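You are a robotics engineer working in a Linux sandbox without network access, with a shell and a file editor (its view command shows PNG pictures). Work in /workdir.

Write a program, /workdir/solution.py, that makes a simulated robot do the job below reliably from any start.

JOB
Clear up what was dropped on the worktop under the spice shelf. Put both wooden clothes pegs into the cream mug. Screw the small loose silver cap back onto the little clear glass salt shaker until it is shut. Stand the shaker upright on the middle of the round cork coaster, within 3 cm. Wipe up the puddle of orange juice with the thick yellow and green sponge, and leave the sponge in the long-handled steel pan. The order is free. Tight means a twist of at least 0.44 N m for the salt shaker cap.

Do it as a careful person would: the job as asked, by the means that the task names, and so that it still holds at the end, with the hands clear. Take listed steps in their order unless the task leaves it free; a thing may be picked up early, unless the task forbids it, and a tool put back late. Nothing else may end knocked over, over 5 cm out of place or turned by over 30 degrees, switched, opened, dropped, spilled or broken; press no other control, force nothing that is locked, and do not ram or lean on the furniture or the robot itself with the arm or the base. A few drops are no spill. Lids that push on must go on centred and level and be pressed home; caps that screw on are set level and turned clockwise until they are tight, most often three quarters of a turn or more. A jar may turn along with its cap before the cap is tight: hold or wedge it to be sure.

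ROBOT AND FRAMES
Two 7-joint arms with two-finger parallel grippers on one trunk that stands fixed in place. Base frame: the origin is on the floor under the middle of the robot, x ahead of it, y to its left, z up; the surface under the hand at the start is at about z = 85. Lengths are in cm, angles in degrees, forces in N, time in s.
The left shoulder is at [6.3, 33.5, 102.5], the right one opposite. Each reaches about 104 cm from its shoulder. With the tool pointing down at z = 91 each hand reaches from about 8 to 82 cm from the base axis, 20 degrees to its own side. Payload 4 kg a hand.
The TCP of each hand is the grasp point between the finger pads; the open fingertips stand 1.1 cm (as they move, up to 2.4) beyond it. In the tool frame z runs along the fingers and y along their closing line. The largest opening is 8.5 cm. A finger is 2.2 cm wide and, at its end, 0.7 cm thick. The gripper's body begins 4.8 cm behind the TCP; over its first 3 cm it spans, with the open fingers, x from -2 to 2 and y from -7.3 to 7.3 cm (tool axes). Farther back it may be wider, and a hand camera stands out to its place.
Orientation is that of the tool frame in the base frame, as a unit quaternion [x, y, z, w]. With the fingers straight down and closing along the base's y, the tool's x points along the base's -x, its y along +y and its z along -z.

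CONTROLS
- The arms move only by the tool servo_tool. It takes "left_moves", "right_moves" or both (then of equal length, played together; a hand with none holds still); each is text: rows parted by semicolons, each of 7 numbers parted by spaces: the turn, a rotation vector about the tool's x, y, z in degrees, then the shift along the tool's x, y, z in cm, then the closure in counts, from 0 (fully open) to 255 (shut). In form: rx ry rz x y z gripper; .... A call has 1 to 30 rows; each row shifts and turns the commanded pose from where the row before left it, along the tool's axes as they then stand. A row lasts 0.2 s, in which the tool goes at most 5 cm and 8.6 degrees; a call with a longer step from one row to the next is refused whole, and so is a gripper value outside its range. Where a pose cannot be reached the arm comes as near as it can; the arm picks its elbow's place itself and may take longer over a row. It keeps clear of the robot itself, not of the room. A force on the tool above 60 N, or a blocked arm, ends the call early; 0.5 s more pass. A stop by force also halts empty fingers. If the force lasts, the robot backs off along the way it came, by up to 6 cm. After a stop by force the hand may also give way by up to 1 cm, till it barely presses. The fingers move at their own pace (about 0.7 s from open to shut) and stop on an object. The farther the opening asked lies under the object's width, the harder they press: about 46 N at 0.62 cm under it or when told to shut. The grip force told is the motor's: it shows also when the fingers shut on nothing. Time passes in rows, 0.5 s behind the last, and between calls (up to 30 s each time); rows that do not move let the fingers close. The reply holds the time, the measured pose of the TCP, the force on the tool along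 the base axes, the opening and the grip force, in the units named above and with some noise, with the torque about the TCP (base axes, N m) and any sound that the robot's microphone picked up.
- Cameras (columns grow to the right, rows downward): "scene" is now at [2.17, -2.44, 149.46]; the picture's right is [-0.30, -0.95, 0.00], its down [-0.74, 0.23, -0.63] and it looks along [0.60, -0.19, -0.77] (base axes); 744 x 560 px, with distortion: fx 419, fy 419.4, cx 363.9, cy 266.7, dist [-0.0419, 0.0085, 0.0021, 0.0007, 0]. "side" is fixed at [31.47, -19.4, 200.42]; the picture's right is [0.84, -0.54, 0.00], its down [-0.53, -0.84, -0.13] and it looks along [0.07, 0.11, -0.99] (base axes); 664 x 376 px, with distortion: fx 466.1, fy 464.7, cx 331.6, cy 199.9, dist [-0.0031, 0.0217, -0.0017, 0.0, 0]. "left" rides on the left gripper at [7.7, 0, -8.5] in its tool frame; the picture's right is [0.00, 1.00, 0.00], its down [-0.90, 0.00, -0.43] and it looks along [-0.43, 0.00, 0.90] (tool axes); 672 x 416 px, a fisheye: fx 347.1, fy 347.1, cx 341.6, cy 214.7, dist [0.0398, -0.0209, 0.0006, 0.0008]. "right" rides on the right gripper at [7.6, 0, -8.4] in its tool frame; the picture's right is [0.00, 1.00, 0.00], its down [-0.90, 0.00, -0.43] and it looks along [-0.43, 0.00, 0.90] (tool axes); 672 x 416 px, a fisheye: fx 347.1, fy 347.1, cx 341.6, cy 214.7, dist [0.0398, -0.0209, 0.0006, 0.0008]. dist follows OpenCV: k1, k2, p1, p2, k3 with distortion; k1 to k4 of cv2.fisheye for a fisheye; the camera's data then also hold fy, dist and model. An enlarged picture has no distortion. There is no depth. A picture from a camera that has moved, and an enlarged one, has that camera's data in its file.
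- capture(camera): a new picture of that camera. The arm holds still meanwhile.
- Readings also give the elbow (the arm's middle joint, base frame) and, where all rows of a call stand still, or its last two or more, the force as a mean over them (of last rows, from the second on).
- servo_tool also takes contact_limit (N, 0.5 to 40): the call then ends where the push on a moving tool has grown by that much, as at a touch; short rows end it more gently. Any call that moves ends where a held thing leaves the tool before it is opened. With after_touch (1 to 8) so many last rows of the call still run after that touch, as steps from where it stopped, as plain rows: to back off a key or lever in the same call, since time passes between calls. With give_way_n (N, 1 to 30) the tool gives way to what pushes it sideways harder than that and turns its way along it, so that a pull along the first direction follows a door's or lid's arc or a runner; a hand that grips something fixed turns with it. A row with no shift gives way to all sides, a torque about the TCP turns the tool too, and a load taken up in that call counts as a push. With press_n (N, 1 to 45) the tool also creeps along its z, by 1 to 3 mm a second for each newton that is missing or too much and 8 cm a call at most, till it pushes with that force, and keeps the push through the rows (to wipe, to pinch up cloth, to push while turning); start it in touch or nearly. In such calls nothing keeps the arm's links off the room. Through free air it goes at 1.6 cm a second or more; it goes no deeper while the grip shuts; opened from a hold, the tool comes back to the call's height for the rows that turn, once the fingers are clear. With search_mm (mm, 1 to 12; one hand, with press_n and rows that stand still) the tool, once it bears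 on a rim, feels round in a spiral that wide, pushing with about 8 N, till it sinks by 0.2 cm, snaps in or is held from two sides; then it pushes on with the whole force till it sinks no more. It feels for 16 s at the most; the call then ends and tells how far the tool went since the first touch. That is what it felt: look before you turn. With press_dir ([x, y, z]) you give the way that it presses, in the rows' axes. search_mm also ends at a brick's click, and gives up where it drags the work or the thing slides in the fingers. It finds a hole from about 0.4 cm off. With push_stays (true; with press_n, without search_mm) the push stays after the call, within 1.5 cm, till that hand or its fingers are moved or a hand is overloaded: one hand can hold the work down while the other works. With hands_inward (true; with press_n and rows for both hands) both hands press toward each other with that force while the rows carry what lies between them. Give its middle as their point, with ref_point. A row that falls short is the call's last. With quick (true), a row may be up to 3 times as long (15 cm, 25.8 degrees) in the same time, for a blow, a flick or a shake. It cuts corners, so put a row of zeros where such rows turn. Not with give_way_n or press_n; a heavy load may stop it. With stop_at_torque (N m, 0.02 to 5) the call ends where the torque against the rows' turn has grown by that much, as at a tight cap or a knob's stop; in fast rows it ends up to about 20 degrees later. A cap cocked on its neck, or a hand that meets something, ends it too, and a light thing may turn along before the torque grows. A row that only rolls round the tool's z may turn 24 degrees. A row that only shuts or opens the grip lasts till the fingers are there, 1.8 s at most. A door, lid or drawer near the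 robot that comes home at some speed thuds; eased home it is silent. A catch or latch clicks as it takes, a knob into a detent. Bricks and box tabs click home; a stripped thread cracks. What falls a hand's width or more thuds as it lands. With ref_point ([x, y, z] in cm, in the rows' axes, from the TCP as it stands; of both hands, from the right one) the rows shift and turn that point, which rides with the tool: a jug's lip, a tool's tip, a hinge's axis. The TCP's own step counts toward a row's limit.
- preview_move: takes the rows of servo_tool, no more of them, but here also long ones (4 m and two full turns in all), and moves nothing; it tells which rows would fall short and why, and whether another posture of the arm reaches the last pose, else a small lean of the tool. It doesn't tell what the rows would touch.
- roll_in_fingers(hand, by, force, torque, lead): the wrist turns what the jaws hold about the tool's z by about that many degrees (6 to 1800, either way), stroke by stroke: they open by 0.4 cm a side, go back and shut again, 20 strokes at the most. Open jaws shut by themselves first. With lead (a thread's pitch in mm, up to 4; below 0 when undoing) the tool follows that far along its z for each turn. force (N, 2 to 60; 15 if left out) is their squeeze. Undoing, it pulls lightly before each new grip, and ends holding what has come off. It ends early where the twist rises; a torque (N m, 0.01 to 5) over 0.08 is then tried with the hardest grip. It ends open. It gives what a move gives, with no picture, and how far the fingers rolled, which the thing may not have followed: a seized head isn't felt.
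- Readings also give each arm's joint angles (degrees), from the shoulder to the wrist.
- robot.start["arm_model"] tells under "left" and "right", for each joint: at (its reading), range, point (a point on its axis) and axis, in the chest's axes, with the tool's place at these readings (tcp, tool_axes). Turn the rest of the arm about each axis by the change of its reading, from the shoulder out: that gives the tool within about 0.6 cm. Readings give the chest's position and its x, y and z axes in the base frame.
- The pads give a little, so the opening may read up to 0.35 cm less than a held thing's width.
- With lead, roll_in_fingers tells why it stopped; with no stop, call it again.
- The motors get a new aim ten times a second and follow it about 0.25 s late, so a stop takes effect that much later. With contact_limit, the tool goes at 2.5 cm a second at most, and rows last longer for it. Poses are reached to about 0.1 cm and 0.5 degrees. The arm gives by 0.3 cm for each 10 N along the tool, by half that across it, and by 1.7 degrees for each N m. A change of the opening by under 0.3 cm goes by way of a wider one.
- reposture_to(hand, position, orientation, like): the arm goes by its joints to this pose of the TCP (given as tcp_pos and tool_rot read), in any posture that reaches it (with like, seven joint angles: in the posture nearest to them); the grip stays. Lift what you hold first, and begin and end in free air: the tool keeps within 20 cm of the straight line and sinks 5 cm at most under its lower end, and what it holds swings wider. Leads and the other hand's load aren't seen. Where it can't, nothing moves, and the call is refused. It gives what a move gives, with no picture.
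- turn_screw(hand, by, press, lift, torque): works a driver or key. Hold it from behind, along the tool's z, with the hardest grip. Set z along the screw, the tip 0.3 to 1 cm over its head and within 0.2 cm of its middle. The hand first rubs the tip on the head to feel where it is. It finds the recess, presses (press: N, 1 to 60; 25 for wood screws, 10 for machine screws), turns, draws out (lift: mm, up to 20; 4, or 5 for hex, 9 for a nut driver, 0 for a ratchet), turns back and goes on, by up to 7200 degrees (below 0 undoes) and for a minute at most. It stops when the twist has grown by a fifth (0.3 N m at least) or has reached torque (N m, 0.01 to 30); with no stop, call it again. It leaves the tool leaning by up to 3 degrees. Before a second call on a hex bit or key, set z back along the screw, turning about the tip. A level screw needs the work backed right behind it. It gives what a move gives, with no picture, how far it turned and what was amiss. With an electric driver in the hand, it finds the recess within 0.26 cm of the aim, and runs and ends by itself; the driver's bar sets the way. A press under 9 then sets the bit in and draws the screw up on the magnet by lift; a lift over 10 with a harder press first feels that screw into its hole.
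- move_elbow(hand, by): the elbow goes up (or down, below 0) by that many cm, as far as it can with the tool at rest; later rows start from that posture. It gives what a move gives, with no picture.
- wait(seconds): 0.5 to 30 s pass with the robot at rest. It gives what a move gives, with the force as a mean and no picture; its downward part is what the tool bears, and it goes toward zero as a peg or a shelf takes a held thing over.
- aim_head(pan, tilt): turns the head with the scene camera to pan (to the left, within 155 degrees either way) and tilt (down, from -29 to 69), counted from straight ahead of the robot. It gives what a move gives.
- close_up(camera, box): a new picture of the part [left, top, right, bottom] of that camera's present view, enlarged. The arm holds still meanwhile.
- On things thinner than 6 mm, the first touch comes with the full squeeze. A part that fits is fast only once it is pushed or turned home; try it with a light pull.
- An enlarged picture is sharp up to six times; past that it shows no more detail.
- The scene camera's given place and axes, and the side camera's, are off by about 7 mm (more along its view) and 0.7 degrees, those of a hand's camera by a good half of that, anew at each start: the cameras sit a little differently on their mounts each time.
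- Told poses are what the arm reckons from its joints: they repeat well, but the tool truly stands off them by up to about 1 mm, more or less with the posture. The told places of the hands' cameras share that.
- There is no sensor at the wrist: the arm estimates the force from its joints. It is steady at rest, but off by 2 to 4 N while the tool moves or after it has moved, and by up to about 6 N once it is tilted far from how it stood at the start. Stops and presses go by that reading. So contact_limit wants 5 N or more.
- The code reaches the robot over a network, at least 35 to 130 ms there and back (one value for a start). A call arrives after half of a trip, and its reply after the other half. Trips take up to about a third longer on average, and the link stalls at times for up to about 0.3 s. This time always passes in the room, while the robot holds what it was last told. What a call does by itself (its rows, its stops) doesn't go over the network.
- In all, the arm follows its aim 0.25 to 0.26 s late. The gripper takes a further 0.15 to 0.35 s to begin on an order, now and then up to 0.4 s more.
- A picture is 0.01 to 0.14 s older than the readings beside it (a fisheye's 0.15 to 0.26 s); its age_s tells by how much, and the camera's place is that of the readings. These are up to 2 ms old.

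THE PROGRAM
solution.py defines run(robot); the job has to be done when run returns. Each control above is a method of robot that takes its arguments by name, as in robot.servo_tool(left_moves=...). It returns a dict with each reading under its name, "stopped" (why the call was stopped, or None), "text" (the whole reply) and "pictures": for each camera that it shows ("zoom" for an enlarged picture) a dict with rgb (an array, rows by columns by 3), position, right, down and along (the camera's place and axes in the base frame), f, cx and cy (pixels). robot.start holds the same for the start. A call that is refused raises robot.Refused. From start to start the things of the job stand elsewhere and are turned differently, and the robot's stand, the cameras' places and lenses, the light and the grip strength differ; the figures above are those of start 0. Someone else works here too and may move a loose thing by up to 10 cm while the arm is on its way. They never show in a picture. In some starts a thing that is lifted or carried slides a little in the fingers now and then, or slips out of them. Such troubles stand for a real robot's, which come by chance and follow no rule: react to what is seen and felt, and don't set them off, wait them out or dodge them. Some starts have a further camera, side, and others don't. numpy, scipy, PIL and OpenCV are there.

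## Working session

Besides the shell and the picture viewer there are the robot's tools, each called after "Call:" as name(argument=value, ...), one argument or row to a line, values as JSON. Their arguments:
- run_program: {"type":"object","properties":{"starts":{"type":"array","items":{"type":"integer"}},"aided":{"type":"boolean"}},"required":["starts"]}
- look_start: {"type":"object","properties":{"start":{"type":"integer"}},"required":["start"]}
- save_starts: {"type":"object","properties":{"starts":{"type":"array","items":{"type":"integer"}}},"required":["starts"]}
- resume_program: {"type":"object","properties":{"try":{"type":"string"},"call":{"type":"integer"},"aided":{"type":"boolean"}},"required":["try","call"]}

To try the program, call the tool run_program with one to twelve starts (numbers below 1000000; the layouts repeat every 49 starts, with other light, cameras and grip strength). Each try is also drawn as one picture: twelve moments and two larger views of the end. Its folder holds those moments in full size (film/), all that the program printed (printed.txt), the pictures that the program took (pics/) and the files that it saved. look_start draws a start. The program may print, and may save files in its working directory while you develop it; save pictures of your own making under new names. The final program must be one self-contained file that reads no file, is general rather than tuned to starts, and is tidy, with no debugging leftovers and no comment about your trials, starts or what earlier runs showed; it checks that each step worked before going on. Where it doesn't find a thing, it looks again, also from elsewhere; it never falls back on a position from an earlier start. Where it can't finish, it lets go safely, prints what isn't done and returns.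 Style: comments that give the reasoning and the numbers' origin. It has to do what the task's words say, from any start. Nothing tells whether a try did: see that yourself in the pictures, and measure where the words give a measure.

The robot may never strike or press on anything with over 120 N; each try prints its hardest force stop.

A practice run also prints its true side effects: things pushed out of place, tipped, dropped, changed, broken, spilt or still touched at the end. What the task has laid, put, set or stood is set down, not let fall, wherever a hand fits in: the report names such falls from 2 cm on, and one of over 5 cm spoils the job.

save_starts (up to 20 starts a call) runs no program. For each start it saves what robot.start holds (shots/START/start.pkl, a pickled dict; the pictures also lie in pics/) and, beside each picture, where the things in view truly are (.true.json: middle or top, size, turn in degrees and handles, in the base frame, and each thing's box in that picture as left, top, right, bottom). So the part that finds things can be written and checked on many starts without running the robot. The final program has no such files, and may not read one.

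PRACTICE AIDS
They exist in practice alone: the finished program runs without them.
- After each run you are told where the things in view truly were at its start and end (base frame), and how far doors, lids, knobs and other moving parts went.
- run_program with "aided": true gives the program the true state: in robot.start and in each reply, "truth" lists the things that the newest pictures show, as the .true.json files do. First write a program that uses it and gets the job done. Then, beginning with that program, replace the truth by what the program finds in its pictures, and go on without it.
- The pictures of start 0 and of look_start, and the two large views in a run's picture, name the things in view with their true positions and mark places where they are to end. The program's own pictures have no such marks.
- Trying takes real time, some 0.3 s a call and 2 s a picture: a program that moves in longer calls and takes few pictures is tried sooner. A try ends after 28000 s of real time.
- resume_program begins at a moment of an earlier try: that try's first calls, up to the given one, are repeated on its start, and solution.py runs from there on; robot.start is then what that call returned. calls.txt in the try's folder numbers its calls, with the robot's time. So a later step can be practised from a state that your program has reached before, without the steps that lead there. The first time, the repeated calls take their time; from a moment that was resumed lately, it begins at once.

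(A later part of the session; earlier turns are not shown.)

```bash
cd /workdir; cat src/50_motion.py src/60_things.py
```

```text
# ---------------------------------------------------------------------------
# Planning and carrying out moves
# ---------------------------------------------------------------------------

class Trouble(Exception):
    """A step did not go as planned; the job looks again and retries it."""


NO_LOAD = np.zeros((0, 4))
PAD_SPHERES = 16  # the first spheres of hand_spheres() are the finger pads


@dataclass
class Leg:
    """A straight move, with one end pose for each option that is weighed."""
    poses: np.ndarray
    opening: float
    load: np.ndarray = None  # spheres of what the hand holds, in the tool's frame
    touching: tuple = ()     # solids that the pads and the load may meet
    ignoring: tuple = ()     # solids that will be elsewhere by then
    margin: float = 0.25
    other: np.ndarray = None  # spheres of the other arm, if it will have moved by then


@dataclass
class Plan:
    hand: str
    option: int
    route: np.ndarray   # waypoints up to the first leg's end
    poses: np.ndarray   # each leg's end
    joints: np.ndarray  # the posture after the last leg
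    opening: float      # of the fingers on the route
    cost: float


class Motion:
    """Plays moves through in a model of the arm before the robot makes them,
    since servo_tool does not keep the arm off the room."""

    TRAVEL_MARGIN = 1.0  # least clearance on the way; the lagging arm cuts corners
    COMFORT = 2.5        # more clearance than the margin plus this is worth nothing
    LEAST_SLACK = 8      # nearer to a joint's limit the arm swings its elbow in its own way

    def __init__(self, robot):
        self.robot = robot
        self.reading = dict(robot.start)
        self.arms = {hand: Arm(robot.start["arm_model"][hand], robot.start["chest position"],
                               robot.start["chest axes"]) for hand in HANDS}
        self.counts = {hand: counts_for(self.opening(hand)) for hand in HANDS}
        self.load = {hand: NO_LOAD for hand in HANDS}
        self.solids = lambda: []
        self.random = np.random.default_rng(0)

    # -- readings ----------------------------------------------------------

    def call(self, control, **arguments):
        try:
            reply = getattr(self.robot, control)(**arguments)
        except self.robot.Refused as refusal:
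            raise Trouble(f"{control} was refused: {refusal}") from None
        self.reading.update(reply)
        return reply

    def joints(self, hand):
        return np.array(self.reading[hand + "_joint angles"], float)

    def opening(self, hand):
        return self.reading[hand + "_opening"]

    def tool(self, hand):
        return (np.array(self.reading[hand + "_tcp_pos"], float),
                Rotation.from_quat(self.reading[hand + "_tool_rot"]).as_matrix())

    def pose(self, hand):
        return self.unwound(hand, pose_of(*self.tool(hand)), self.joints(hand)[6])

    def unwound(self, hand, poses, last_joint=0.0):
        """The last joint reads about the yaw less the arm's own heading, which
        tells how many whole turns belong in the yaw."""
        arm, poses = self.arms[hand], np.array(poses, float)
        wrist = poses[..., :3] - 31 * axes_of(poses)[..., 2] - arm.shoulder
        expected = np.degrees(np.arctan2(wrist[..., 1], wrist[..., 0])) + arm.axes[0, 2] * last_joint
        poses[..., 5] = expected + wrap(poses[..., 5] - expected)
        return poses

    def body(self, hand, joints=None, opening=None):
        """The spheres (x, y, z, radius) of an arm with its load, by default as it stands."""
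        spheres = np.vstack([hand_spheres(opening or self.opening(hand)), self.load[hand]])
        centres, radii = self.arms[hand].spheres((self.joints(hand) if joints is None else joints)[None], spheres)
        return np.c_[centres[0], radii]

    # -- planning ----------------------------------------------------------

    def gaps(self, hand, centres, radii, leg):
        """The least gap to each solid and to the other arm, for each set of
        spheres: pads, rest of the hand, load, links."""
        centres, radii = centres.astype(np.float32), radii.astype(np.float32)
        first_load, first_link = len(hand_spheres(0)), len(self.shape(leg))
        radii[first_link:] += Arm.ELBOW_DOUBT[:len(radii) - first_link]
        meant_to_touch = np.zeros(len(radii), bool)
        meant_to_touch[:PAD_SPHERES] = meant_to_touch[first_load:first_link] = True
        solids, lowest = self.solids(), (centres[..., 2] - radii).min(0)
        gaps = np.full((len(solids) + 1, len(centres)), 9.0, np.float32)
        for gap, solid in zip(gaps, solids):
            near = lowest < solid.top + 4
            if solid.name in leg.touching:
                near &= ~meant_to_touch
            if near.any() and solid.name not in leg.ignoring:
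                # The worktop's height is known far better than any other face.
                gap[:] = (solid.distance(centres[:, near]) - radii[near]).min(1) * (3 if solid.name == "worktop" else 1)
        other = (self.body(other_hand(hand)) if leg.other is None else leg.other).astype(np.float32)
        other, big = other[other[:, 3] > 0.8], radii > 0.8
        if len(other):
            squares = ((centres[:, big] ** 2).sum(-1)[..., None] + (other[:, :3] ** 2).sum(1)
                       - 2 * centres[:, big] @ other[:, :3].T)
            # The thick links are modelled more roughly than the fingers, and get more room.
            gaps[-1] = ((np.sqrt(np.maximum(squares, 0)) - 1.1 * other[:, 3]).min(2) - 1.1 * radii[big]).min(1) - 0.2
        return gaps

    def clearance(self, hand, centres, radii, leg):
        return self.gaps(hand, centres, radii, leg).min(0)

    @staticmethod
    def shape(leg):
        return np.vstack([hand_spheres(leg.opening), NO_LOAD if leg.load is None else leg.load])

    def crowding(self, spare):
        """The cost of a clearance beyond the margin; none at all rules a move out."""
        return np.where(spare < 0, np.inf, 4 * np.maximum(0, 1 - spare / self.COMFORT) ** 2)

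    def hand_costs(self, hand, legs):
        """A quick first weighing of the options, by the hand alone and its reach."""
        cost = 0
        for leg in legs:
            spheres, axes = self.shape(leg), axes_of(leg.poses)
            centres = leg.poses[:, None, :3] + spheres[:, :3] @ axes.transpose(0, 2, 1)
            spare = self.clearance(hand, centres, spheres[:, 3], leg) - leg.margin
            # Upper arm and forearm together span 73.5 cm, folded up 24.
            span = np.linalg.norm(leg.poses[:, :3] - 31 * axes[..., 2] - self.arms[hand].shoulder, axis=1)
            cost = np.maximum(cost, self.crowding(spare) + np.where((span > 72.5) | (span < 26), np.inf, 0))
        return cost

    def play(self, hand, joints, start, leg, fine):
        """Follows a leg from the start poses: the postures at its end, the least
        gap to each solid, and the least room that the joints had."""
        arm, spheres = self.arms[hand], self.shape(leg)
        count = int(np.ceil(steps_between(start, leg.poses, 1.0 if fine else 3.0, 7.0).max()))
        poses = start + np.linspace(0, 1, max(count, 1) + 1)[1:, None, None] * (leg.poses - start)
        trail = [joints]
        for pose, tool in zip(poses, axes_of(poses)):
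            trail.append(arm.follow(trail[-1], tool, pose[:, :3]))
        trail = np.array(trail)
        gaps = self.gaps(hand, *arm.spheres(trail[1:].reshape(-1, 7), spheres), leg)
        # A start close to a limit is no fault as long as the move leads away from it.
        slack = arm.slack(trail[1:]) + np.maximum(0, self.LEAST_SLACK + 1 - arm.slack(joints))
        # Near a singular posture the joints whirl, and the model no longer holds.
        whirl = np.abs(np.diff(trail, axis=0)).max(2) > 25
        lost = np.linalg.norm(arm.forward(trail[-1])[3] - leg.poses[:, :3], axis=1) > 0.3
        return trail[-1], gaps.reshape(len(gaps), len(poses), -1).min(1), np.where(whirl | lost, -1, slack).min(0)

    def routes(self, hand, start, goal, scatter):
        """Pairs of waypoints between two poses: up, across and down at several
        heights, with and without drawing back from under the shelf; or random."""
        def lifted(pose, height, back):
            inward = self.arms[hand].shoulder[:2] - pose[:2]
            inward *= back * np.clip(np.linalg.norm(inward) - 35, 0, 16) / np.linalg.norm(inward)
            return shifted(pose, *inward, max(0, height - pose[2]))

        if not scatter:
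            return [(lifted(start, height, first), lifted(goal, height, second))
                    for height in (0, 100, 108) for first in (0, 1) for second in (0, 1)]
        pairs = []
        for _ in range(24):
            ends = [lifted(pose, self.random.uniform(92, 114), self.random.uniform(0, 1)) for pose in (start, goal)]
            for end in ends:
                end += self.random.normal(0, 1, 6) * [4, 6, 0, 15, 15, 20] * self.random.integers(2)
            pairs.append(tuple(ends))
        return pairs

    def plan(self, hand, legs, costs=0.0, after=None):
        """The best of the options, or None.  The first leg is reached by a route
        from where the arm stands, or from the end of an earlier plan."""
        start, joints = (self.pose(hand), self.joints(hand)) if after is None else (after.poses[-1], after.joints)
        turns = self.unwound(hand, legs[0].poses) - legs[0].poses
        legs = [replace(leg, poses=leg.poses + turns) for leg in legs]
        legs[0] = replace(legs[0], margin=max(legs[0].margin, self.TRAVEL_MARGIN))
        costs = costs + np.zeros(len(turns))
        first_guess = costs + self.hand_costs(hand, legs) + steps_between(start, legs[0].poses, 60, 150)
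        order = [i for i in np.argsort(first_guess) if np.isfinite(first_guess[i])]
        batches = [(order[i:i + 10], False) for i in range(0, min(len(order), 40), 10)]
        batches += [(order[i:20:4], True) for i in range(min(len(order), 4))]
        for options, scatter in batches:
            tries = [(i, pair) for i in options for pair in self.routes(hand, start, legs[0].poses[i], scatter)]
            plan = self.best_of(hand, start, joints, legs, costs, tries)
            if plan:
                return plan
        return None

    def best_of(self, hand, start, joints, legs, costs, tries):
        options, vias = np.array([i for i, _ in tries]), np.array([pair for _, pair in tries])
        stages = [replace(legs[0], poses=vias[:, 0]), replace(legs[0], poses=vias[:, 1])]
        stages += [replace(leg, poses=leg.poses[options]) for leg in legs]
        # The arm may begin closer to a solid than the margin; it must then not come closer still.
        at_start = self.gaps(hand, *self.arms[hand].spheres(joints[None], self.shape(legs[0])), legs[0])
        alive, cost = np.arange(len(tries)), costs[options]
        poses, joints = np.tile(start, (len(tries), 1)), np.tile(joints, (len(tries), 1))
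        for k, stage in enumerate(stages):
            stage = replace(stage, poses=stage.poses[alive])
            joints, gaps, slack = self.play(hand, joints, poses, stage, fine=k > 2)
            spare = (gaps - (np.minimum(stage.margin, at_start - 0.1) if k < 2 else stage.margin)).min(0)
            cost = (cost + 0.5 * self.crowding(spare) + steps_between(poses, stage.poses, 60, 150)
                    + np.where(slack < self.LEAST_SLACK, np.inf, np.maximum(0, 1 - slack / 30) ** 2))
            keep = np.isfinite(cost)
            if not keep.any():
                return None
            alive, cost, joints, poses = alive[keep], cost[keep], joints[keep], stage.poses[keep]
        best = np.argmin(cost)
        ends = np.array([stage.poses[alive[best]] for stage in stages])
        return Plan(hand, options[alive[best]], ends[:3], ends[2:], joints[best], legs[0].opening, cost[best])

    # -- moving ------------------------------------------------------------

    def follow(self, hand, waypoints, speed=3.5, **limits):
        """Goes straight from waypoint to waypoint, at so many cm a row, with a row
        of rest at each.  Returns why the robot stopped early, if it did."""
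        poses = [self.pose(hand)]
        for goal in np.atleast_2d(waypoints):
            start, count = poses[-1], int(np.ceil(steps_between(poses[-1], goal, speed, 7.0)))
            while count:
                line = np.linspace(start, goal, count + 1)
                axes = axes_of(line)
                if np.linalg.norm(rotation_vector(axes[:-1].transpose(0, 2, 1) @ axes[1:]), axis=1).max() < 7.5:
                    poses += list(line[1:]) + [goal]
                    break
                count += 1
        return self.trace(hand, poses[1:], **limits)

    def trace(self, hand, poses, **limits):
        """One row for each pose.  A press is always straight down."""
        for first in range(0, len(poses), 30):
            part = np.array(poses[first:first + 30])
            position, axes = self.tool(hand)
            if "press_n" in limits:
                limits["press_dir"] = (-UP @ axes).tolist()
            rows = []
            for next_position, next_axes in zip(part[:, :3], axes_of(part)):
                rows.append(np.r_[rotation_vector(axes.T @ next_axes), (next_position - position) @ axes])
                position, axes = next_position, next_axes
            stopped = self.servo(hand, rows, **limits)
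            if stopped:
                return stopped
            miss = 0 if "press_n" in limits else steps_between(self.pose(hand), part[-1], 0.8, 2.5)
            # An arm that began under load springs back by up to a centimetre, which one more row makes up.
            if miss > 2.5 or (miss > 1 and (len(poses) == 1 or self.trace(hand, part[-1:], **limits))):
                return "the arm fell short"
        return None

    def servo(self, hand, rows, **limits):
        text = "; ".join(" ".join(f"{value:.4f}" for value in row) + f" {self.counts[hand]}" for row in rows)
        return self.call("servo_tool", **{hand + "_moves": text}, **limits)["stopped"]

    def go(self, hand, waypoints, speed=3.5, **limits):
        stopped = self.follow(hand, waypoints, speed, **limits)
        if stopped:
            raise Trouble(f"the {hand} hand was stopped: {stopped}")

    def set_fingers(self, hand, opening):
        self.counts[hand] = counts_for(opening)
        self.servo(hand, [np.zeros(6)])
        return self.opening(hand)

    def travel(self, hand, poses, costs=0.0):
        """Goes to the best of some poses in free air.  False if none can be reached."""
        plan = self.plan(hand, [Leg(np.atleast_2d(poses), self.opening(hand), self.load[hand])], costs)
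        if plan:
            self.go(hand, plan.route)
        return plan is not None

    def straighten(self, hand):
        """Rows let the upper arm twist bit by bit, until the elbow hangs out
        sideways.  High in free air the joints can be set right on the spot:
        elbow up, and the wrist in the middle of its range."""
        arm, pose, joints = self.arms[hand], self.pose(hand), self.joints(hand)
        if abs(joints[2]) < 25 or pose[2] < 105 or len(self.load[hand]):
            return
        pose[5] = bearing(pose[:2] - arm.shoulder[:2])
        like, leg = arm.elbow_up(pose), Leg(pose[None], self.opening(hand))
        way = np.linspace(joints, like, 30)
        if self.clearance(hand, *arm.spheres(way, self.shape(leg)), leg).min() > self.TRAVEL_MARGIN:
            self.call("reposture_to", hand=hand, position=pose[:3].tolist(), like=like.tolist(),
                      orientation=Rotation.from_matrix(axes_of(pose)).as_quat().tolist())


def other_hand(hand):
    return HANDS[1 - HANDS.index(hand)]


# ---------------------------------------------------------------------------
# The things and how they are recognised
#
# Sizes and colours were measured in calibrated pictures of the things.
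# ---------------------------------------------------------------------------

def shape(name, height, half=(0.0, 0.0), radius=0.0, wall=0.0):
    return Solid(name, np.zeros(2), TABLE + height, half, radius, wall=wall, bottom=TABLE)


# In the order in which they are looked for: the plainest first.
SHAPES = {solid.name: solid for solid in (
    shape("carton", 20.6, (3.05, 4.5)), shape("bottle", 27.3, (2.6, 2.6), 1.4),
    shape("pad", 0.9, (7.5, 5.0)), shape("coaster", 0.6, radius=5.0),
    shape("sponge", 3.2, (4.1, 2.6), 0.4), shape("mug", 9.5, radius=3.95, wall=0.45),
    shape("pan", 7.2, radius=7.3, wall=0.7), shape("cap", 1.3, radius=1.8),
    shape("peg", 1.0, (3.6, 0.68)), shape("shaker", 7.8, radius=2.1))}
# Rims: (height over the worktop, radius, width) of the band of edges they show.
RIMS = {"mug": (9.45, 3.7, 0.18), "pan": (7.0, 7.05, 0.2), "cap": (1.3, 1.58, 0.07)}
# Tall things are found by the lower edge of their coloured print, at these heights.
TALL = {"carton": 0.7, "bottle": 6.0}
# Handles: (distance from the axis, height) of two points on their top, and half their width.
HANDLES = {"mug": ((4.7, 7.6), (6.4, 7.4), 0.55), "pan": ((12.0, 8.1), (20.5, 9.3), 1.1)}


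def kind_of(name):
    return name.split()[0]


def with_handle(solid):
    """The solids that make up a thing; a handle points along the thing's yaw."""
    if solid.name not in HANDLES:
        return [solid]
    inner, outer, radius, top = (4.7, 7.0, 0.8, 8.4) if solid.name == "mug" else (8.0, 20.5, 1.4, 9.9)
    return [solid, Solid("handle", solid.xy + heading(solid.yaw) * (inner + outer) / 2, TABLE + top,
                         ((outer - inner) / 2, 0), radius, solid.yaw)]


def colour(kind, tone):
    """How well a tone fits a material, from 0 to 1.  All of the marble's colours,
    from slate to beige, lie on the line red = yellow / 2; wood and metal lie
    on the red side of it, by a tint of 0.09 and 0.05."""
    red, yellow, light = np.moveaxis(tone, -1, 0)
    tint = red - yellow / 2
    if kind in ("sponge", "carton"):
        return ramp(red, -0.15, -0.3)
    if kind == "bottle":
        return ramp(yellow, 0.5, 0.8) * ramp(red, 0.3, 0.22) * ramp(red, -0.1, 0.0)
    if kind == "pad":
        return ramp(tint, 0.1, 0.2) * ramp(yellow, 0.35, 0.25)
    if kind == "coaster":
        return ramp(red, 0.14, 0.22) * ramp(red, 0.44, 0.37) * ramp(yellow, 0.1, 0.2)
    if kind == "juice":
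        return ramp(red, 0.3, 0.38) * ramp(yellow, 0.3, 0.4)
    if kind == "peg":
        return ramp(tint, 0.015, 0.085) * ramp(yellow, 0.0, 0.12)
    if kind == "mug":
        return ramp(yellow, 0.0, 0.08) * ramp(red, 0.24, 0.18) * ramp(red, -0.05, 0.02)
    if kind == "mug handle":
        return ramp(light, 0.0, 1.2) * ramp(tint, -0.06, -0.02)
    if kind == "pan handle":
        return ramp(light, -0.1, -0.4) * ramp(tint, 0.02, 0.06)
    return ramp(tint, 0.01, 0.04) * ramp(yellow, 0.09, 0.02)  # bare metal


def outline_score(solid, field, step, yaw, band, from_front=False):
    """How much more of a colour lies within a solid's outline than in a band round
    it.  A tall thing hides what is behind it, so only the band in front counts."""
    points = kernel_points(np.hypot(*solid.half) + solid.radius + band + step, step)
    outside = replace(solid, yaw=yaw).beside(points)
    inside = ramp(outside, step / 2, -step / 2)
    around = (1 - inside) * ramp(outside, band + step / 2, band - step / 2)
    if from_front:
        inside, around = inside * (points[..., 0] < -1), around * (points[..., 0] < -1)
    return average(field, inside) - average(field, around)


def ring_score(edges, step, radius, width):
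    """How well the edges run along a circle: about 0.7 for a true rim."""
    points = kernel_points(radius + 2 * width + step, step)
    angle = np.arctan2(points[..., 1], points[..., 0])
    ring = np.exp(-0.5 * ((np.linalg.norm(points, axis=-1) - radius) / max(width, step / 2)) ** 2)
    return 2 / np.pi * (average(edges[..., 0], ring * np.cos(2 * angle))
                        + average(edges[..., 1], ring * np.sin(2 * angle)))


def disc_mean(field, step, radius):
    return average(field, np.linalg.norm(kernel_points(radius + step, step), axis=-1) <= radius)


def search(name, views, grid, known=(), yaws=None, allowed=True, height=0.0):
    """The best place for a thing among the allowed cells of a grid, as (score, solid).
    Scores run up to about 1, and are -1 where nothing is seen.  Known things are
    no candidates.  The thing may be raised by a height."""
    kind = kind_of(name)
    solid, best = replace(SHAPES[kind], name=name), (-1.0, None)
    taken = np.zeros(grid.xy.shape[:2], bool)
    for other in known:
        taken |= other.beside(grid.xy) < 0.3
    if kind in RIMS:
        level, radius, width = RIMS[kind]
        tone = consensus(views, grid, TABLE + level + height)
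        score = ring_score(edge_field(views, grid, TABLE + level + height), grid.step, radius, width)
        inside = np.maximum(colour(kind, tone), colour("sponge", tone) * (kind == "pan"))
        score *= 0.6 + 0.8 * np.nan_to_num(disc_mean(inside, grid.step, radius), nan=0.5)
        if kind == "cap":  # it mirrors the ceiling, which makes it brighter than all but the palest veins
            score *= 0.6 + 0.4 * ramp(outline_score(replace(solid, radius=radius), tone[..., 2], grid.step, 0, 0.6), 0, 0.6)
        scores = [(0.0, score * ~taken)]
    else:
        field = colour(kind, consensus(views, grid, TABLE + TALL[kind] if kind in TALL else solid.top - 0.2 + height))
        field[taken] = 0
        if kind in TALL or not solid.half[0]:
            yaws = [0]
        scores = ((yaw, outline_score(solid, field, grid.step, yaw, 0.6 if kind == "peg" else 1.2, kind in TALL))
                  for yaw in (range(0, 180, 10) if yaws is None else yaws))
    for yaw, score in scores:
        cell, value = peak(np.where(allowed & np.isfinite(score), score, -1.0))
        if value > best[0]:
            best = value, replace(solid, yaw=float(yaw)).at(grid.place(cell), TABLE + height)
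    return best


def search_near(solid, views, reach, known=()):
    """Searches within a reach of where a thing is taken to be: finely and at about
    the same yaw if the reach is short, else coarsely first."""
    size, fine = np.hypot(*solid.half) + solid.radius, reach < 2
    grid = Grid.around(solid.xy, size + reach + 1.3, (0.06 if size < 4 else 0.1) if fine else 0.15)
    allowed = np.linalg.norm(grid.xy - solid.xy, axis=-1) <= reach
    yaws = solid.yaw + np.arange(-12, 13, 2) if fine else None
    score, found = search(solid.name, views, grid, known, yaws, allowed, solid.bottom - TABLE)
    if found and not fine:
        return search_near(found, views, 0.8, known)
    if found and kind_of(found.name) == "peg":
        found.yaw = nose_bearing(found, views)
    return score, found


def nose_bearing(peg, views):
    """A peg's middle line is wood towards its nose, but a dark gap between its tails."""
    ends = peg.xy + np.outer([1, -1], np.linspace(1.8, 3.4, 9))[..., None] * heading(peg.yaw)
    lead = 0.0
    for view in views:
        tone, seen = view.sample(np.dstack([ends, np.full((2, 9), peg.top)]), view.tone)
        lead += seen.all() * (tone[0, :, 2] - tone[1, :, 2]).mean()
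    return peg.yaw if lead >= 0 else wrap(peg.yaw + 180)


def handle_bearing(solid, views):
    """(score, bearing) of the strip that stands out most in the handle's colour."""
    near, far, half = HANDLES[solid.name]
    angles, (reach, height) = np.arange(0, 360, 3), np.linspace(near, far, 8).T
    across = half * np.array([-2.4, -1.7, -0.5, 0, 0.5, 1.7, 2.4])
    points = np.empty((len(angles), len(across), len(reach), 3))
    points[..., :2] = solid.xy + (heading(angles).T[:, None, None] * reach[:, None]
                                  + heading(angles + 90).T[:, None, None] * across[:, None, None])
    points[..., 2] = TABLE + height
    votes = []
    for view in views:
        tone, seen = view.sample(points.reshape(len(angles), -1, 3), view.tone)
        strips = np.where(seen, colour(solid.name + " handle", tone), np.nan).reshape(points.shape[:3]).mean(2)
        votes.append(strips[:, 2:5].mean(1) - np.maximum(strips[:, :2].mean(1), strips[:, 5:].mean(1)))
    score = np.nansum(votes, 0) / np.maximum(np.isfinite(votes).sum(0), 1)
    return score.max(), float(angles[np.argmax(score)])


def in_sight(view, solid, others):
    """The share of a thing's outline that neither the robot nor other things hide."""
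    ring = heading(np.arange(0, 360, 30)).T
    outline = (ring * solid.radius + np.clip(2 * ring, -1, 1) * solid.half) @ [heading(solid.yaw), heading(solid.yaw + 90)]
    level = TABLE + TALL[solid.name] if solid.name in TALL else solid.top
    points = np.c_[solid.xy + outline, np.full(len(ring), level)]
    seen = view.sample(points[None])[1][0]
    sight = view.position - points
    rays = points + np.arange(0.5, 40, 1.0)[:, None, None] * sight / np.linalg.norm(sight, axis=1, keepdims=True)
    for other in others:
        seen &= (replace(other, wall=0.0).distance(rays) > 0).all(0)
    return seen.mean()


def wet_cells(views, grid, known):
    """Where juice lies.  Single cells of its colour are grain."""
    wet = colour("juice", consensus(views, grid, TABLE)) > 0.5
    for solid in known:
        wet &= solid.beside(grid.xy) > 0.5
    return ndimage.binary_opening(wet, np.ones((2, 2)))
```

```bash
cd /workdir; cat src/00_head.py src/10_geometry.py src/30_view.py src/40_room.py src/65_glass.py; cat tmp/log.py; cat tmp/lib.py
```

```text
"""Clears up the worktop under the spice shelf: both pegs into the mug, the juice
wiped up and the sponge left in the pan, the cap screwed onto the salt shaker, and
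the shaker stood on the coaster.

The hands first look the worktop over.  The marble's veins tell how the cameras sit
on their mounts, and the things are found by their outlines and colours.  Each move
is played through in a model of the arm before it is made, each thing is looked at
again just before the hand closes or opens, and a last survey checks the result.

Lengths are in cm, angles in degrees, forces in N, all in the robot's base frame.
"""

import itertools
from collections import Counter
from contextlib import contextmanager
from dataclasses import dataclass, replace
from functools import partial

import cv2
import numpy as np
from scipy import ndimage
from scipy.spatial.transform import Rotation

HANDS = ("left", "right")
TABLE = 85.0  # height of the worktop, from the task
UP = np.array([0.0, 0.0, 1.0])


# ---------------------------------------------------------------------------
# Poses
#
# A pose is [x, y, z, lean_x, lean_y, yaw].  The yaw is the heading of the
# hand's camera side while the fingers point down; the lean then swings the
# fingertips towards (lean_x, lean_y) by that vector's length in degrees.
# Unlike quaternions these numbers say which way round the wrist has to roll.
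# ---------------------------------------------------------------------------

def rotation(vector):
    """Matrices of rotation vectors in degrees, for any leading shape."""
    vector = np.asarray(vector, float)
    flat = Rotation.from_rotvec(vector.reshape(-1, 3), degrees=True)
    return flat.as_matrix().reshape(vector.shape + (3,))


def rotation_vector(matrix):
    return Rotation.from_matrix(matrix).as_rotvec(degrees=True)


def heading(angle):
    return np.array([np.cos(np.radians(angle)), np.sin(np.radians(angle))])


def bearing(vector):
    return float(np.degrees(np.arctan2(vector[1], vector[0])))


def wrap(angle, period=360):
    return (angle + period / 2) % period - period / 2


def make_pose(xy, z, yaw, lean=0.0, towards=None):
    """By default the hand leans so that its camera comes on top."""
    return np.r_[xy[:2], z, lean * heading(yaw if towards is None else towards), yaw]


def axes_of(pose):
    """The tool's x, y and z as columns, for any leading shape."""
    pose = np.asarray(pose, float)
    zero = np.zeros(pose.shape[:-1])
    lean = rotation(np.stack([pose[..., 4], -pose[..., 3], zero], -1))
    return lean @ rotation(np.stack([zero, zero, pose[..., 5]], -1)) * [1, -1, -1]


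def pose_of(position, axes):
    lean = np.degrees(np.arccos(np.clip(-axes[2, 2], -1, 1))) * heading(bearing(axes[:, 2]))
    upright = rotation([-lean[1], lean[0], 0]) @ axes
    return np.r_[position, lean, bearing(upright[:, 0])]


def shifted(pose, x=0.0, y=0.0, z=0.0, yaw=0.0):
    return pose + np.array([x, y, z, 0, 0, yaw])


def backed(pose, distance):
    """The pose, drawn back along its fingers; for any leading shape."""
    back = axes_of(pose)[..., 2] * distance
    return pose - np.concatenate([back, np.zeros_like(back)], -1)


def placed(pose, point, target):
    """The pose, moved so that a point in the tool's frame comes to the target."""
    return np.r_[np.asarray(target) - axes_of(pose) @ point, pose[3:]]


def steps_between(a, b, shift, turn):
    """How many steps of at most this shift and turn lead from pose a to pose b."""
    change = np.asarray(b) - a
    angle = np.linalg.norm(change[..., 3:], axis=-1)
    return np.maximum(np.linalg.norm(change[..., :3], axis=-1) / shift, angle / turn)


# ---------------------------------------------------------------------------
# Pictures and maps
# ---------------------------------------------------------------------------

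class Grid:
    """A map of a level patch: rows run along x, columns along y."""

    def __init__(self, x, y, step):
        self.step = step
        self.x, self.y = np.arange(x[0], x[1], step), np.arange(y[0], y[1], step)
        self.xy = np.stack(np.meshgrid(self.x, self.y, indexing="ij"), -1)

    @classmethod
    def around(cls, xy, reach, step):
        return cls((xy[0] - reach, xy[0] + reach), (xy[1] - reach, xy[1] + reach), step)

    def at_height(self, z):
        return np.dstack([self.xy, np.full(self.xy.shape[:2], z)]).astype(np.float32)

    def place(self, cell):
        return np.array([self.x[0], self.y[0]]) + self.step * np.asarray(cell)

    def cell(self, xy):
        return (np.asarray(xy) - [self.x[0], self.y[0]]) / self.step


class View:
    """A picture with its camera's place and the part that the robot leaves free."""

    def __init__(self, camera, picture, robot_spheres):
        self.camera = camera
        self.rgb = np.asarray(picture["rgb"], np.float32)
        self.model, self.dist = picture.get("model"), picture.get("dist")
        self.focal = np.array([picture["f"], picture.get("fy", picture["f"])])
        self.centre = np.array([picture["cx"], picture["cy"]])
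        self.told_position = np.array(picture["position"], float)
        axes = np.array([picture["right"], picture["down"], picture["along"]], float).T
        self.told_axes = Rotation.from_matrix(axes).as_matrix()
        self.mount(np.zeros(6))
        self.free = self.clear_of(robot_spheres)
        self.tone = None

    def mount(self, error):
        """Corrects the camera's place by a shift and a turn in its own axes."""
        self.position = self.told_position + self.told_axes @ error[:3]
        self.axes = self.told_axes @ rotation(error[3:])

    def project(self, points):
        local = (np.asarray(points) - self.position) @ self.axes
        flat = local[..., :2] / np.maximum(local[..., 2:], 1e-3)
        square = (flat ** 2).sum(-1, keepdims=True)
        if self.model == "fisheye":
            radius = np.sqrt(square) + 1e-9
            angle = np.arctan(radius)
            flat = flat * angle * np.polyval(np.r_[self.dist[::-1], 1], angle ** 2) / radius
        elif self.model:
            k1, k2, p1, p2, k3 = self.dist
            square = np.minimum(square, 4)  # the polynomial folds back far outside the picture
            flat = (flat * np.polyval([k3, k2, k1, 1], square) + square * [p2, p1]
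                    + 2 * flat * (flat @ [p2, p1])[..., None])
        return flat * self.focal + self.centre

    def rays(self, pixels):
        flat = ((np.asarray(pixels, float) - self.centre) / self.focal).reshape(-1, 1, 2)
        if self.model:
            lens = cv2.fisheye if self.model == "fisheye" else cv2
            flat = lens.undistortPoints(flat, np.eye(3), np.array(self.dist, float))
        rays = np.c_[flat.reshape(-1, 2), np.ones(len(flat))] @ self.axes.T
        return rays / np.linalg.norm(rays, axis=1, keepdims=True)

    def clear_of(self, spheres):
        """Mask of the pixels whose rays miss all the spheres."""
        height, width = self.rgb.shape[:2]
        coarse = np.stack(np.meshgrid(np.arange(2, width, 4), np.arange(2, height, 4)), -1)
        offsets = spheres[:, :3] - self.position
        ranges = np.linalg.norm(offsets, axis=1)
        outside = ranges > spheres[:, 3] + 0.3
        cones = np.sqrt(ranges[outside] ** 2 - spheres[outside, 3] ** 2)
        hidden = (self.rays(coarse) @ offsets[outside].T > cones).any(1).reshape(coarse.shape[:2])
        hidden = cv2.dilate(hidden.astype(np.uint8), np.ones((3, 3), np.uint8))
        free = 1 - cv2.resize(hidden, (width, height), interpolation=cv2.INTER_NEAREST)
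        free[:3], free[-3:], free[:, :3], free[:, -3:] = 0, 0, 0, 0
        return free

    def sample(self, points, image=None):
        """The picture's values at a 2-D array of points, and where they count."""
        pixels = self.project(points).astype(np.float32)
        values = cv2.remap(self.rgb if image is None else image, pixels, None, cv2.INTER_LINEAR,
                           borderMode=cv2.BORDER_REPLICATE)
        return values, cv2.remap(self.free, pixels, None, cv2.INTER_NEAREST) > 0

    def balance(self, grid, reference=None):
        """Takes out exposure and colour cast: the logarithms of the colours are
        counted from those of the marble.  Sets the picture's tone, which is
        (red over green, green over blue, brightness)."""
        logs = np.log(self.rgb + 4)
        tone = np.dstack([logs[..., 0] - logs[..., 1], logs[..., 1] - logs[..., 2], logs.mean(2)])
        values, seen = self.sample(grid.at_height(TABLE), tone)
        if reference is not None:
            values, seen = values - reference, seen & np.isfinite(reference[..., 0])
        self.tone = tone - np.median(values[seen] if seen.any() else tone.reshape(-1, 3), axis=0)

    def sharpness(self, points):
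        """Pixels to a centimetre at these points."""
        return self.focal[0] / np.linalg.norm(np.asarray(points) - self.position, axis=-1)


def blur(image, sigma):
    return cv2.GaussianBlur(np.asarray(image, np.float32), (0, 0), sigma)


def ramp(value, low, high):
    """0 up to low, 1 from high on (or the other way round, if high is the smaller)."""
    return np.clip((value - low) / (high - low), 0, 1)


def consensus(views, grid, z):
    """The median tone that the views show at a height, or NaN where none sees it.
    What truly lies at this height stays sharp, while all else is smeared out."""
    points, tones = grid.at_height(z), []
    for view in views:
        tone, seen = view.sample(points, view.tone)
        tones.append(np.where(seen[..., None], tone, np.nan))
    return middle(tones)


def middle(maps):
    """The median over a list of maps, passing over NaN; faster than numpy's own."""
    ranked = np.sort(np.array(maps, np.float32), axis=0)
    count = np.isfinite(ranked).sum(0)[None]
    return (np.take_along_axis(ranked, np.maximum(count - 1, 0) // 2, 0)[0]
            + np.take_along_axis(ranked, count // 2, 0)[0]) / 2


def edge_field(views, grid, z):
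    """The edges that the views agree on at a height: their strength, up to 1, times
    the cosine and sine of twice their normal's angle, so that the sign of the
    contrast doesn't matter.  NaN where no view sees."""
    points, total, count = grid.at_height(z), 0, 0
    for view in views:
        light, seen = view.sample(points, view.tone[..., 2])
        gx, gy = np.gradient(blur(light, max(0.7, 0.07 / grid.step)), grid.step)
        total += np.dstack([gx * gx - gy * gy, 2 * gx * gy]) * (seen / (gx * gx + gy * gy + 0.25))[..., None]
        count += seen
    return np.where(count[..., None] > 0, total / np.maximum(count, min(len(views), 3))[..., None], np.nan)


def average(field, kernel):
    """A map's mean under a kernel at every place, over the cells that were seen;
    NaN where those are less than 40 % of it."""
    seen = np.isfinite(field)
    kernel = kernel.astype(np.float32)
    total = cv2.filter2D(np.where(seen, field, 0).astype(np.float32), -1, kernel, borderType=cv2.BORDER_CONSTANT)
    cover = cv2.filter2D(seen.astype(np.float32), -1, np.abs(kernel), borderType=cv2.BORDER_CONSTANT)
    return np.where(cover > 0.4 * np.abs(kernel).sum(), total / np.maximum(cover, 1e-6), np.nan)


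def kernel_points(reach, step):
    ticks = step * np.arange(-int(reach / step), int(reach / step) + 1)
    return np.stack(np.meshgrid(ticks, ticks, indexing="ij"), -1)


# ---------------------------------------------------------------------------
# The room
# ---------------------------------------------------------------------------

@dataclass
class Room:
    """Where the wall behind the worktop (x) and the one on its right (y) stand."""
    back: float
    side: float

    @property
    def front(self):
        return self.back - 63  # the worktop's depth

    @classmethod
    def measure(cls, views):
        """The worktop is darker than the walls, so each wall's foot is the
        line along which the pictures most steadily get brighter outwards."""
        grid = Grid((10, 110), (-80, 30), 0.25)
        maps = [view.sample(grid.at_height(TABLE)) for view in views]

        def border(axis, outwards, span, along):
            across, other = (grid.x, grid.y) if axis == 0 else (grid.y, grid.x)
            keep = (other > along[0]) & (other < along[1])
            votes, weight = np.zeros(len(across)), np.full(len(across), 0.2 * keep.sum())
            for rgb, seen in maps:
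                light = np.moveaxis(np.log(rgb.mean(2) + 8), axis, 0)[:, keep]
                light = ndimage.uniform_filter(light, (5, 9))
                seen = ndimage.minimum_filter1d(np.moveaxis(seen, axis, 0)[:, keep], 13, axis=0)
                step = outwards * (np.roll(light, -3, 0) - np.roll(light, 3, 0))
                votes += (np.tanh(step / 0.4) * seen).sum(1)
                weight += seen.sum(1)
            score = np.where((across > span[0]) & (across < span[1]), votes / weight, -1)
            return float(across[np.argmax(score)])

        back = border(0, 1, (72, 107), (-45, 25))
        return cls(back, border(1, -1, (-77, -42), (back - 60, back - 3)))

    def solids(self):
        """The fixtures, measured in pictures from the two walls: a shelf 25 cm
        deep, 46.5 cm over the worktop, with jars on it and brackets under it,
        and the tap, 110 to 121 cm from the side wall.  The robot's trunk is
        kept clear too, since rows would fall short near it."""
        return [block("wall", (-150, 200), (self.side - 50, self.side), (0, 300)),
                block("back wall", (self.back, self.back + 50), (-200, 200), (0, 300)),
                block("worktop", (self.front, self.back + 50), (-200, 200), (0, TABLE)),
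                block("shelf", (self.back - 25, self.back), (-200, 200), (TABLE + 46.5, 200)),
                block("brackets", (self.back - 9, self.back), (-200, 200), (TABLE + 35, 200)),
                block("tap", (self.back - 27, self.back), (self.side + 108, self.side + 123), (0, TABLE + 31)),
                Solid("trunk", np.zeros(2), 165, radius=10)]

    def grid(self, step):
        """The worktop from the side wall to the sink, which begins 88 cm from it."""
        return Grid((self.front - 1, self.back), (self.side, self.side + 90), step)


# ---------------------------------------------------------------------------
# Seeing the glass shaker
#
# Clear glass is all but invisible in plain pictures.  Enlarged to 25 pixels a
# centimetre or more, though, the marble's veins are soft while the glass still
# has hair-thin edges, and those are matched with the outline it should have.
# ---------------------------------------------------------------------------

# The shaker's outer radius at heights over its foot, fitted to those edges.
SHAKER_PROFILE = np.array([(0.25, 2.08), (0.9, 2.06), (1.6, 2.0), (2.5, 1.94), (3.5, 1.9), (4.5, 1.86),
                           (5.2, 1.8), (5.8, 1.68), (6.4, 1.53), (7.0, 1.49), (7.8, 1.47)])


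def fine_edges(view):
    """Like edge_field, but in the picture itself, for its finest detail only, and
    measured against the grain and the veins round about."""
    light = np.sqrt(view.rgb.mean(2) + 5)
    down, right = np.gradient(blur(light, 0.6) - blur(light, 1.5))
    energy = blur(right * right + down * down, 1.3)
    grain = np.exp(blur(np.log(energy + 1e-9), 15))
    edges = blur(np.dstack([right * right - down * down, 2 * right * down]), 1.3) / (energy + 2.5 * grain)[..., None]
    return np.where(view.free[..., None] > 0, edges, np.nan).astype(np.float32)


def outline_votes(view, edges, centres, axis, radius, taper=0.0, angle=None, side=1):
    """How well the picture's edges follow a body of revolution at one of its rings:
    where the line of sight grazes it on one side, or at an angle from its near point."""
    sight = view.position - centres
    along = sight @ axis
    inward = sight - along[..., None] * axis
    distance = np.linalg.norm(inward, axis=-1, keepdims=True) + 1e-6
    inward /= distance
    across = np.cross(axis, inward)
    if angle is None:
        cos = np.clip((radius - taper * along[..., None]) / distance, -0.95, 0.95)
        sin = side * np.sqrt(1 - cos ** 2)
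    else:
        cos, sin = heading(angle)
    normal = cos * inward + sin * across
    tangent = axis - taper * normal if angle is None else cos * across - sin * inward
    pixels = view.project(centres + radius * normal)
    run = (view.project(centres + radius * normal + 0.1 * tangent) - pixels) @ [1, 1j]
    run = (run / (np.abs(run) + 1e-9)) ** 2
    column, row = np.clip(np.rint(pixels), 0, np.array(edges.shape[1::-1]) - 1).astype(int).T
    found = edges[row, column]  # the picture's border is NaN
    return -found[..., 0] * run.real - found[..., 1] * run.imag


def shaker_parts(view, edges, feet, axis, stride):
    """Mean votes (4, n) for the shaker's two sides, foot and lip; NaN for a hidden part."""
    heights = np.arange(1.0, 7.1, 0.33)
    radii = np.interp(heights, *SHAKER_PROFILE.T)
    tapers = np.minimum(-np.gradient(radii, heights), 0.15)
    parts = [[dict(height=h, radius=r, taper=t, side=side) for h, r, t in zip(heights, radii, tapers)]
             for side in (1, -1)]
    parts.append([dict(height=0.25, radius=2.08, angle=angle) for angle in range(-75, 76, 15)])
    parts.append([dict(height=7.8, radius=1.47, angle=angle) for angle in range(110, 251, 14)])
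    means = []
    for probes in parts:
        votes = np.array([outline_votes(view, edges, feet + probe.pop("height") * axis, axis, **probe)
                          for probe in probes[stride // 2::stride]])
        seen = np.isfinite(votes).sum(0)
        means.append(np.where(seen > 0.4 * len(votes), np.nansum(votes, 0) / np.maximum(seen, 1), np.nan))
    return np.array(means)


def shaker_score(view, edges, feet, axis=UP, stride=1):
    """A geometric mean, so that a few strong edges of some other thing don't pass
    for the whole outline.  A hidden part counts as a poor one."""
    parts = np.nan_to_num(shaker_parts(view, edges, feet, axis, stride), nan=0.05)
    return np.exp(np.average(np.log(np.maximum(parts, -0.05) + 0.1), 0, (3, 3, 2, 2))) - 0.1


def shaker_near(solid, views, reach, known=()):
    """Like search_near, for the open shaker in enlarged pictures."""
    edges = [fine_edges(view) for view in views]
    best, xy = -1.0, solid.xy
    for span, step in ((reach, 0.1), (0.12, 0.03)):
        feet = Grid.around(xy, span, step).at_height(solid.bottom).reshape(-1, 3)
        for other in known:
            feet = feet[other.beside(feet) > 1.5]
        if not len(feet):
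            return -1.0, None
        # A third of the outline is enough to weed out most places.
        for stride in (3, 1):
            score = np.mean([shaker_score(*pair, feet, UP, stride) for pair in zip(views, edges)], 0)
            feet, best = feet[np.argsort(-score)[:300]], score.max()
        xy = feet[0, :2]
    return best, solid.at(xy, solid.bottom)
from lib import *
class Log(list):
    def __init__(s,run):
        s.dir=glob.glob(f'/workdir/runs/{run}*')[0] if not os.path.isdir(f'/workdir/runs/{run}') else f'/workdir/runs/{run}'
        f=open(s.dir+'/log.pkl','rb')
        while True:
            try: s.append(pickle.load(f))
            except EOFError: break
        pics=sorted(p for p in glob.glob(s.dir+'/pics/*.png') if not os.path.basename(p).startswith('000'))
        want=[e for e in s if e['name'] in('capture','close_up') and 'refused' not in e['reply']]
        for e,p in zip(want,pics[-len(want):] if want else []): e['file']=p
        st=s[0]['reply']; s.arms={h:Arm(st['arm_model'][h],st['chest position'],st['chest axes']) for h in HANDS}
        R={}
        for e in s: R={**R,**e['reply']}; e['R']=R
    def motion(s,n):
        class Rb: start=s[0]['reply']
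        M=Motion(Rb); M.reading=dict(s[n]['R']); st=s[n]['state']
        if st:
            M.load=st['load']; room=Room(*st['room']); M.solids=lambda:room.solids()+[p for t in s.things(n).values() for p in with_handle(t)]
        return M
    def things(s,n): return {k:Solid(**v) for k,v in s[n]['state']['things'].items()}
    def picture(s,n):
        e=s[n]; (k,p),=e['reply']['pictures'].items(); return e['args']['camera'],{**p,'rgb':cv2.imread(e['file'])[...,::-1]}
    def eyes(s,n):
        """Eyes as they were at call n (marble reference rebuilt from the first survey)"""
        E=Eyes.__new__(Eyes); st=s[n]['state']; E.room=Room(*st['room']); E.mounts=st['mounts']; E.things=s.things(n); E.capped=False; E.juice=np.zeros((0,2)); E.puddle=None; E.wary=False; E.trust=Counter(list(E.things))
        if not hasattr(s,'marble'):
            s.marble=None; first=next(i for i,e in enumerate(s) if e['state'] and e['state']['mounts'])
            V=[s.view(i,E.mounts,E.room,None) for i in range(first) if 'file' in s[i]][1:]
            s.marble=consensus(V,E.room.grid(0.5),TABLE)
        E.marble=s.marble; E.motion=s.motion(n); return E
    def view(s,n,mounts=None,room=None,marble=0):
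        if mounts is None:
            E=s.eyes(len(s)-1); mounts,room,marble=E.mounts,E.room,E.marble
        M=s.motion(n); cam,p=s.picture(n); v=View(cam,p,np.vstack([M.body(h) for h in HANDS])+[0,0,0,0.4]); v.mount(mounts[cam]); v.balance(room.grid(0.5),marble); return v
    def line(s,n):
        e=s[n]; R=e['R']; a=e['args']; h=a.get('hand') or ('left' if 'left_moves' in a else 'right' if 'right_moves' in a else None)
        st=[x for x in e['stack'] if x not in('f','call','servo','follow','run','<module>','_put','go','<listcomp>','<genexpr>','main','view_of','look')][:3]
        o='%d %.0fs %s %s'%(n,R['t'],e['name'].replace('servo_tool','sv'),'<'.join(st))
        if h:
            M=s.motion(n); o+=' %s %s o%.2f F%s'%(h[0],M.pose(h).round(1),R[h+'_opening'],np.round(R[h+'_contact_force']))
        if 'file' in e: o+=' '+os.path.basename(e['file'])
        if e['reply'].get('stopped'): o+=' STOP '+e['reply']['stopped'][:90]
        if 'refused' in e['reply']: o+=' REFUSED '+e['reply']['refused']
        for l in e['reply'].get('text','').split('\n'):
            if 'sound' in l.lower() or 'heard' in l.lower(): o+=' ['+l[:60]+']'
        return o
    def gaps(s,n,hand):
        M=s.motion(n); B=M.body(hand); out=[]
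        for so in M.solids():
            d=so.distance(B[:,:3])-B[:,3]; out.append((round(d.min(),1),so.name,int(d.argmin())-len(B)))
        return sorted(out)[:3]
if __name__=='__main__':
    L=Log(sys.argv[1])
    for n in range(int(sys.argv[2]),min(int(sys.argv[3]),len(L))): print(L.line(n))
def rows_of(e):
    a=e['args']; h='left' if 'left_moves' in a else 'right'
    return h,np.array([r.split() for r in a[h+'_moves'].split(';')],float)
def replay(L,n,show=True):
    h,rows=rows_of(L[n]); M=L.motion(n-1); A=M.arms[h]; q=M.joints(h); p,R=M.tool(h); sp=np.vstack([hand_spheres(M.opening(h)),M.load[h]])
    for k,r in enumerate(rows):
        p=p+R@r[3:6]; R=R@rotation(r[:3]); q=A.follow(q[None],R[None],p[None],3)[0]; c,rad=A.spheres(q[None],sp)
        g=sorted((round(float((s.distance(c[0])-rad).min()),1),s.name,int((s.distance(c[0])-rad).argmin())) for s in M.solids())[:2]
        if show: print(k,pose_of(p,R).round(1),q.round(),g)
    if show: print('real',L[n]['R'][h+'_joint angles'])
    return q-L[n]['R'][h+'_joint angles']
NAMES={'salt shaker cap':'cap','coaster':'coaster','mug':'mug','milk pan':'pan','salt shaker':'shaker','sponge':'sponge','scouring pad':'pad','clothes peg':'peg'}
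def truths(L):
    """for each call: {kind:[(xy,z,yaw,tilt)]} from the newest picture that showed it"""
    out,T=[],{}
    for e in L:
        new={}
        for t in e['reply'].get('truth',[]) if 'file' in e or e['n']==0 else []:
            if t['name'] in NAMES and 'centre' in t:
                n=NAMES[t['name']]; c=np.array(t['centre'][:2]); yaw=t.get('yaw',0)
                if n=='mug': c=c-1.9*heading(yaw)
                if n=='pan': c=c-7.3*heading(yaw)
                new.setdefault(n,[]).append((c,t['centre'][2],yaw,t.get('tilt',0)))
        if len(new.get('peg',[]))==1 and len(T.get('peg',[]))==2:
            new['peg']+=[max(T['peg'],key=lambda p:np.linalg.norm(p[0]-new['peg'][0][0]))]
        T={**T,**new}; out.append(T)
    return out
import pickle,time,glob,json,sys,os
sys.path.insert(0,'/workdir/tmp')
for f in sorted(glob.glob('/workdir/src/[0-9]*.py')): exec(compile(open(f).read(),f,'exec'))
def start_views(i):
    s=pickle.load(open(f'/workdir/shots/{i}/start.pkl','rb'))
    sp=[]
    for h in HANDS:
        A=Arm(s['arm_model'][h],s['chest position'],s['chest axes'])
        c,r=A.spheres(np.array([s[h+'_joint angles']]),hand_spheres(8.53)); sp.append(np.c_[c[0],r])
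    sp=np.vstack(sp)
    return s,{k:View(k,p,sp) for k,p in s['pictures'].items()}
def show(img,gain=1.5): return np.clip(img*gain,0,255).astype(np.uint8)[::-1,::-1]
def save(f,img): cv2.imwrite(f,np.ascontiguousarray(img[...,::-1]) if img.ndim==3 else img)
def tile(ims,cols):
    ims=[np.dstack([i]*3) if i.ndim==2 else i for i in ims]
    h=max(i.shape[0] for i in ims); w=max(i.shape[1] for i in ims)
    ims=[np.pad(i,((0,h-i.shape[0]+2),(0,w-i.shape[1]+2),(0,0))) for i in ims]
    while len(ims)%cols: ims.append(np.zeros_like(ims[0]))
    return np.vstack([np.hstack(ims[k:k+cols]) for k in range(0,len(ims),cols)])
def load(run):
    D=pickle.load(open(f'/workdir/runs/{run}/data.pkl','rb'))
    for d in D: d['view']=View(d['cam'],d['pic'],d['spheres']+[0,0,0,0.4])
    return D
def true_things(D):
    T={}
    for d in D:
        for t in d['truth']:
            if 'centre' in t:
                L=T.setdefault(t['name'],[])
                if not any(np.linalg.norm(np.array(o['centre'])-t['centre'])<0.3 for o in L): L.append(t)
    return T
def crop(v,P,half,size=200,gain=None):
    u=v.project(np.array(P,float)); w=half*v.sharpness(P); s=size/(2*w)
    M=np.array([[s,0,size/2-s*u[0]],[0,s,size/2-s*u[1]]])
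    im=cv2.warpAffine(v.rgb,M,(size,size),flags=cv2.INTER_CUBIC)
    g=gain or 110/max(im.mean(),10)
    return np.clip(im*min(g,4),0,255).astype(np.uint8)
def visible(v,P):
    return v.sample(np.array(P,float)[None,None])[1][0,0]
def prepared(run):
    D=load(run); room=Room.measure([d['view'] for d in D[:3]])
    S=[d['view'] for d in D if d['tag'] in('survey','scenezoom','park') or (d['tag']=='start' and d['cam']!='scene')]
    m=calibrate(S,room)
    for d in D:
        if not any(d['view'] is v for v in S): d['view'].mount(m[d['cam']])
    return D,S,Room.measure(S),m
RUNS=sorted(os.path.basename(os.path.dirname(f)) for f in glob.glob('/workdir/runs/01[12]*/data.pkl'))
def cached(run):
    D=load(run); f=f'/workdir/runs/{run}/cal.pkl'
    if not os.path.exists(f):
        D,S,room,m=prepared(run); pickle.dump(([(d['view'].position,d['view'].axes) for d in D],room.back,room.side),open(f,'wb'))
    P,b,s=pickle.load(open(f,'rb'))
    for d,(p,a) in zip(D,P): d['view'].position,d['view'].axes=p,a
    return D,Room(b,s)
def centres(T):
    o={}
    for n,k in(('cap','salt shaker cap'),('coaster','coaster'),('mug','mug'),('pan','milk pan'),('shaker','salt shaker'),('sponge','sponge')):
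        t=T[k][0]; c=np.array(t['centre'][:2])
        if n=='mug': c=c-1.9*heading(t['yaw'])
        if n=='pan': c=c-7.3*heading(t['yaw'])
        o[n]=(c,t.get('yaw',0) if n!='sponge' else bearing(np.array(t['corners'][1])-t['corners'][0]))
    return o
np.set_printoptions(precision=2,suppress=True,linewidth=170)
def balanced(run):
    D,room=cached(run); S=[d['view'] for d in D if d['tag'] in('survey','scenezoom')]
    g=room.grid(0.5)
    for v in S: v.balance(g)
    ref=consensus(S,g,TABLE)
    for d in D: d['view'].balance(g,ref)
    return D,S,room
def opaque(S,room,pegs=True):
    g=room.grid(0.2); found=[]
    for n in('carton','bottle','pad','coaster','sponge','mug','pan','cap')+(('peg','peg') if pegs else ()):
        kn=[replace(f,half=(f.half[0]+10,f.half[1]+1),xy=f.xy+[10,0],wall=0) if f.name in('carton','bottle') else replace(f,wall=0) for f in found]
        if n=='peg': kn.append(Solid('j',np.array([room.back-22.3,room.side+54]),86,radius=4))
        sc,s=search(n,S,g,known=kn); sc2,s=refine(s,S,known=kn); found.append(s)
    return found
def opaque_cached(run,S,room):
    f=f'/workdir/runs/{run}/opq.pkl'
    if not os.path.exists(f): pickle.dump([vars(s) for s in opaque(S,room)],open(f,'wb'))
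    return [Solid(**d) for d in pickle.load(open(f,'rb'))]
def opaque(S,room,pegs=True):
    g=room.grid(0.2); found=[]
    for n in('carton','bottle','pad','coaster','sponge','mug','pan','cap')+(('peg 1','peg 2') if pegs else ()):
        kn=[replace(f,half=(f.half[0]+10,f.half[1]+1),xy=f.xy+[10,0],wall=0) if f.name in('carton','bottle') else replace(f,wall=0) for f in found]
        if 'peg' in n: kn.append(Solid('j',np.array([room.back-22.3,room.side+54]),86,radius=4))
        sc,s=search(n,S,g,kn); sc2,s=search_near(s,S,0.8,kn)
        if n in HANDLES: s.yaw=handle_bearing(s,S)[1]
        found.append(s)
    return found
```

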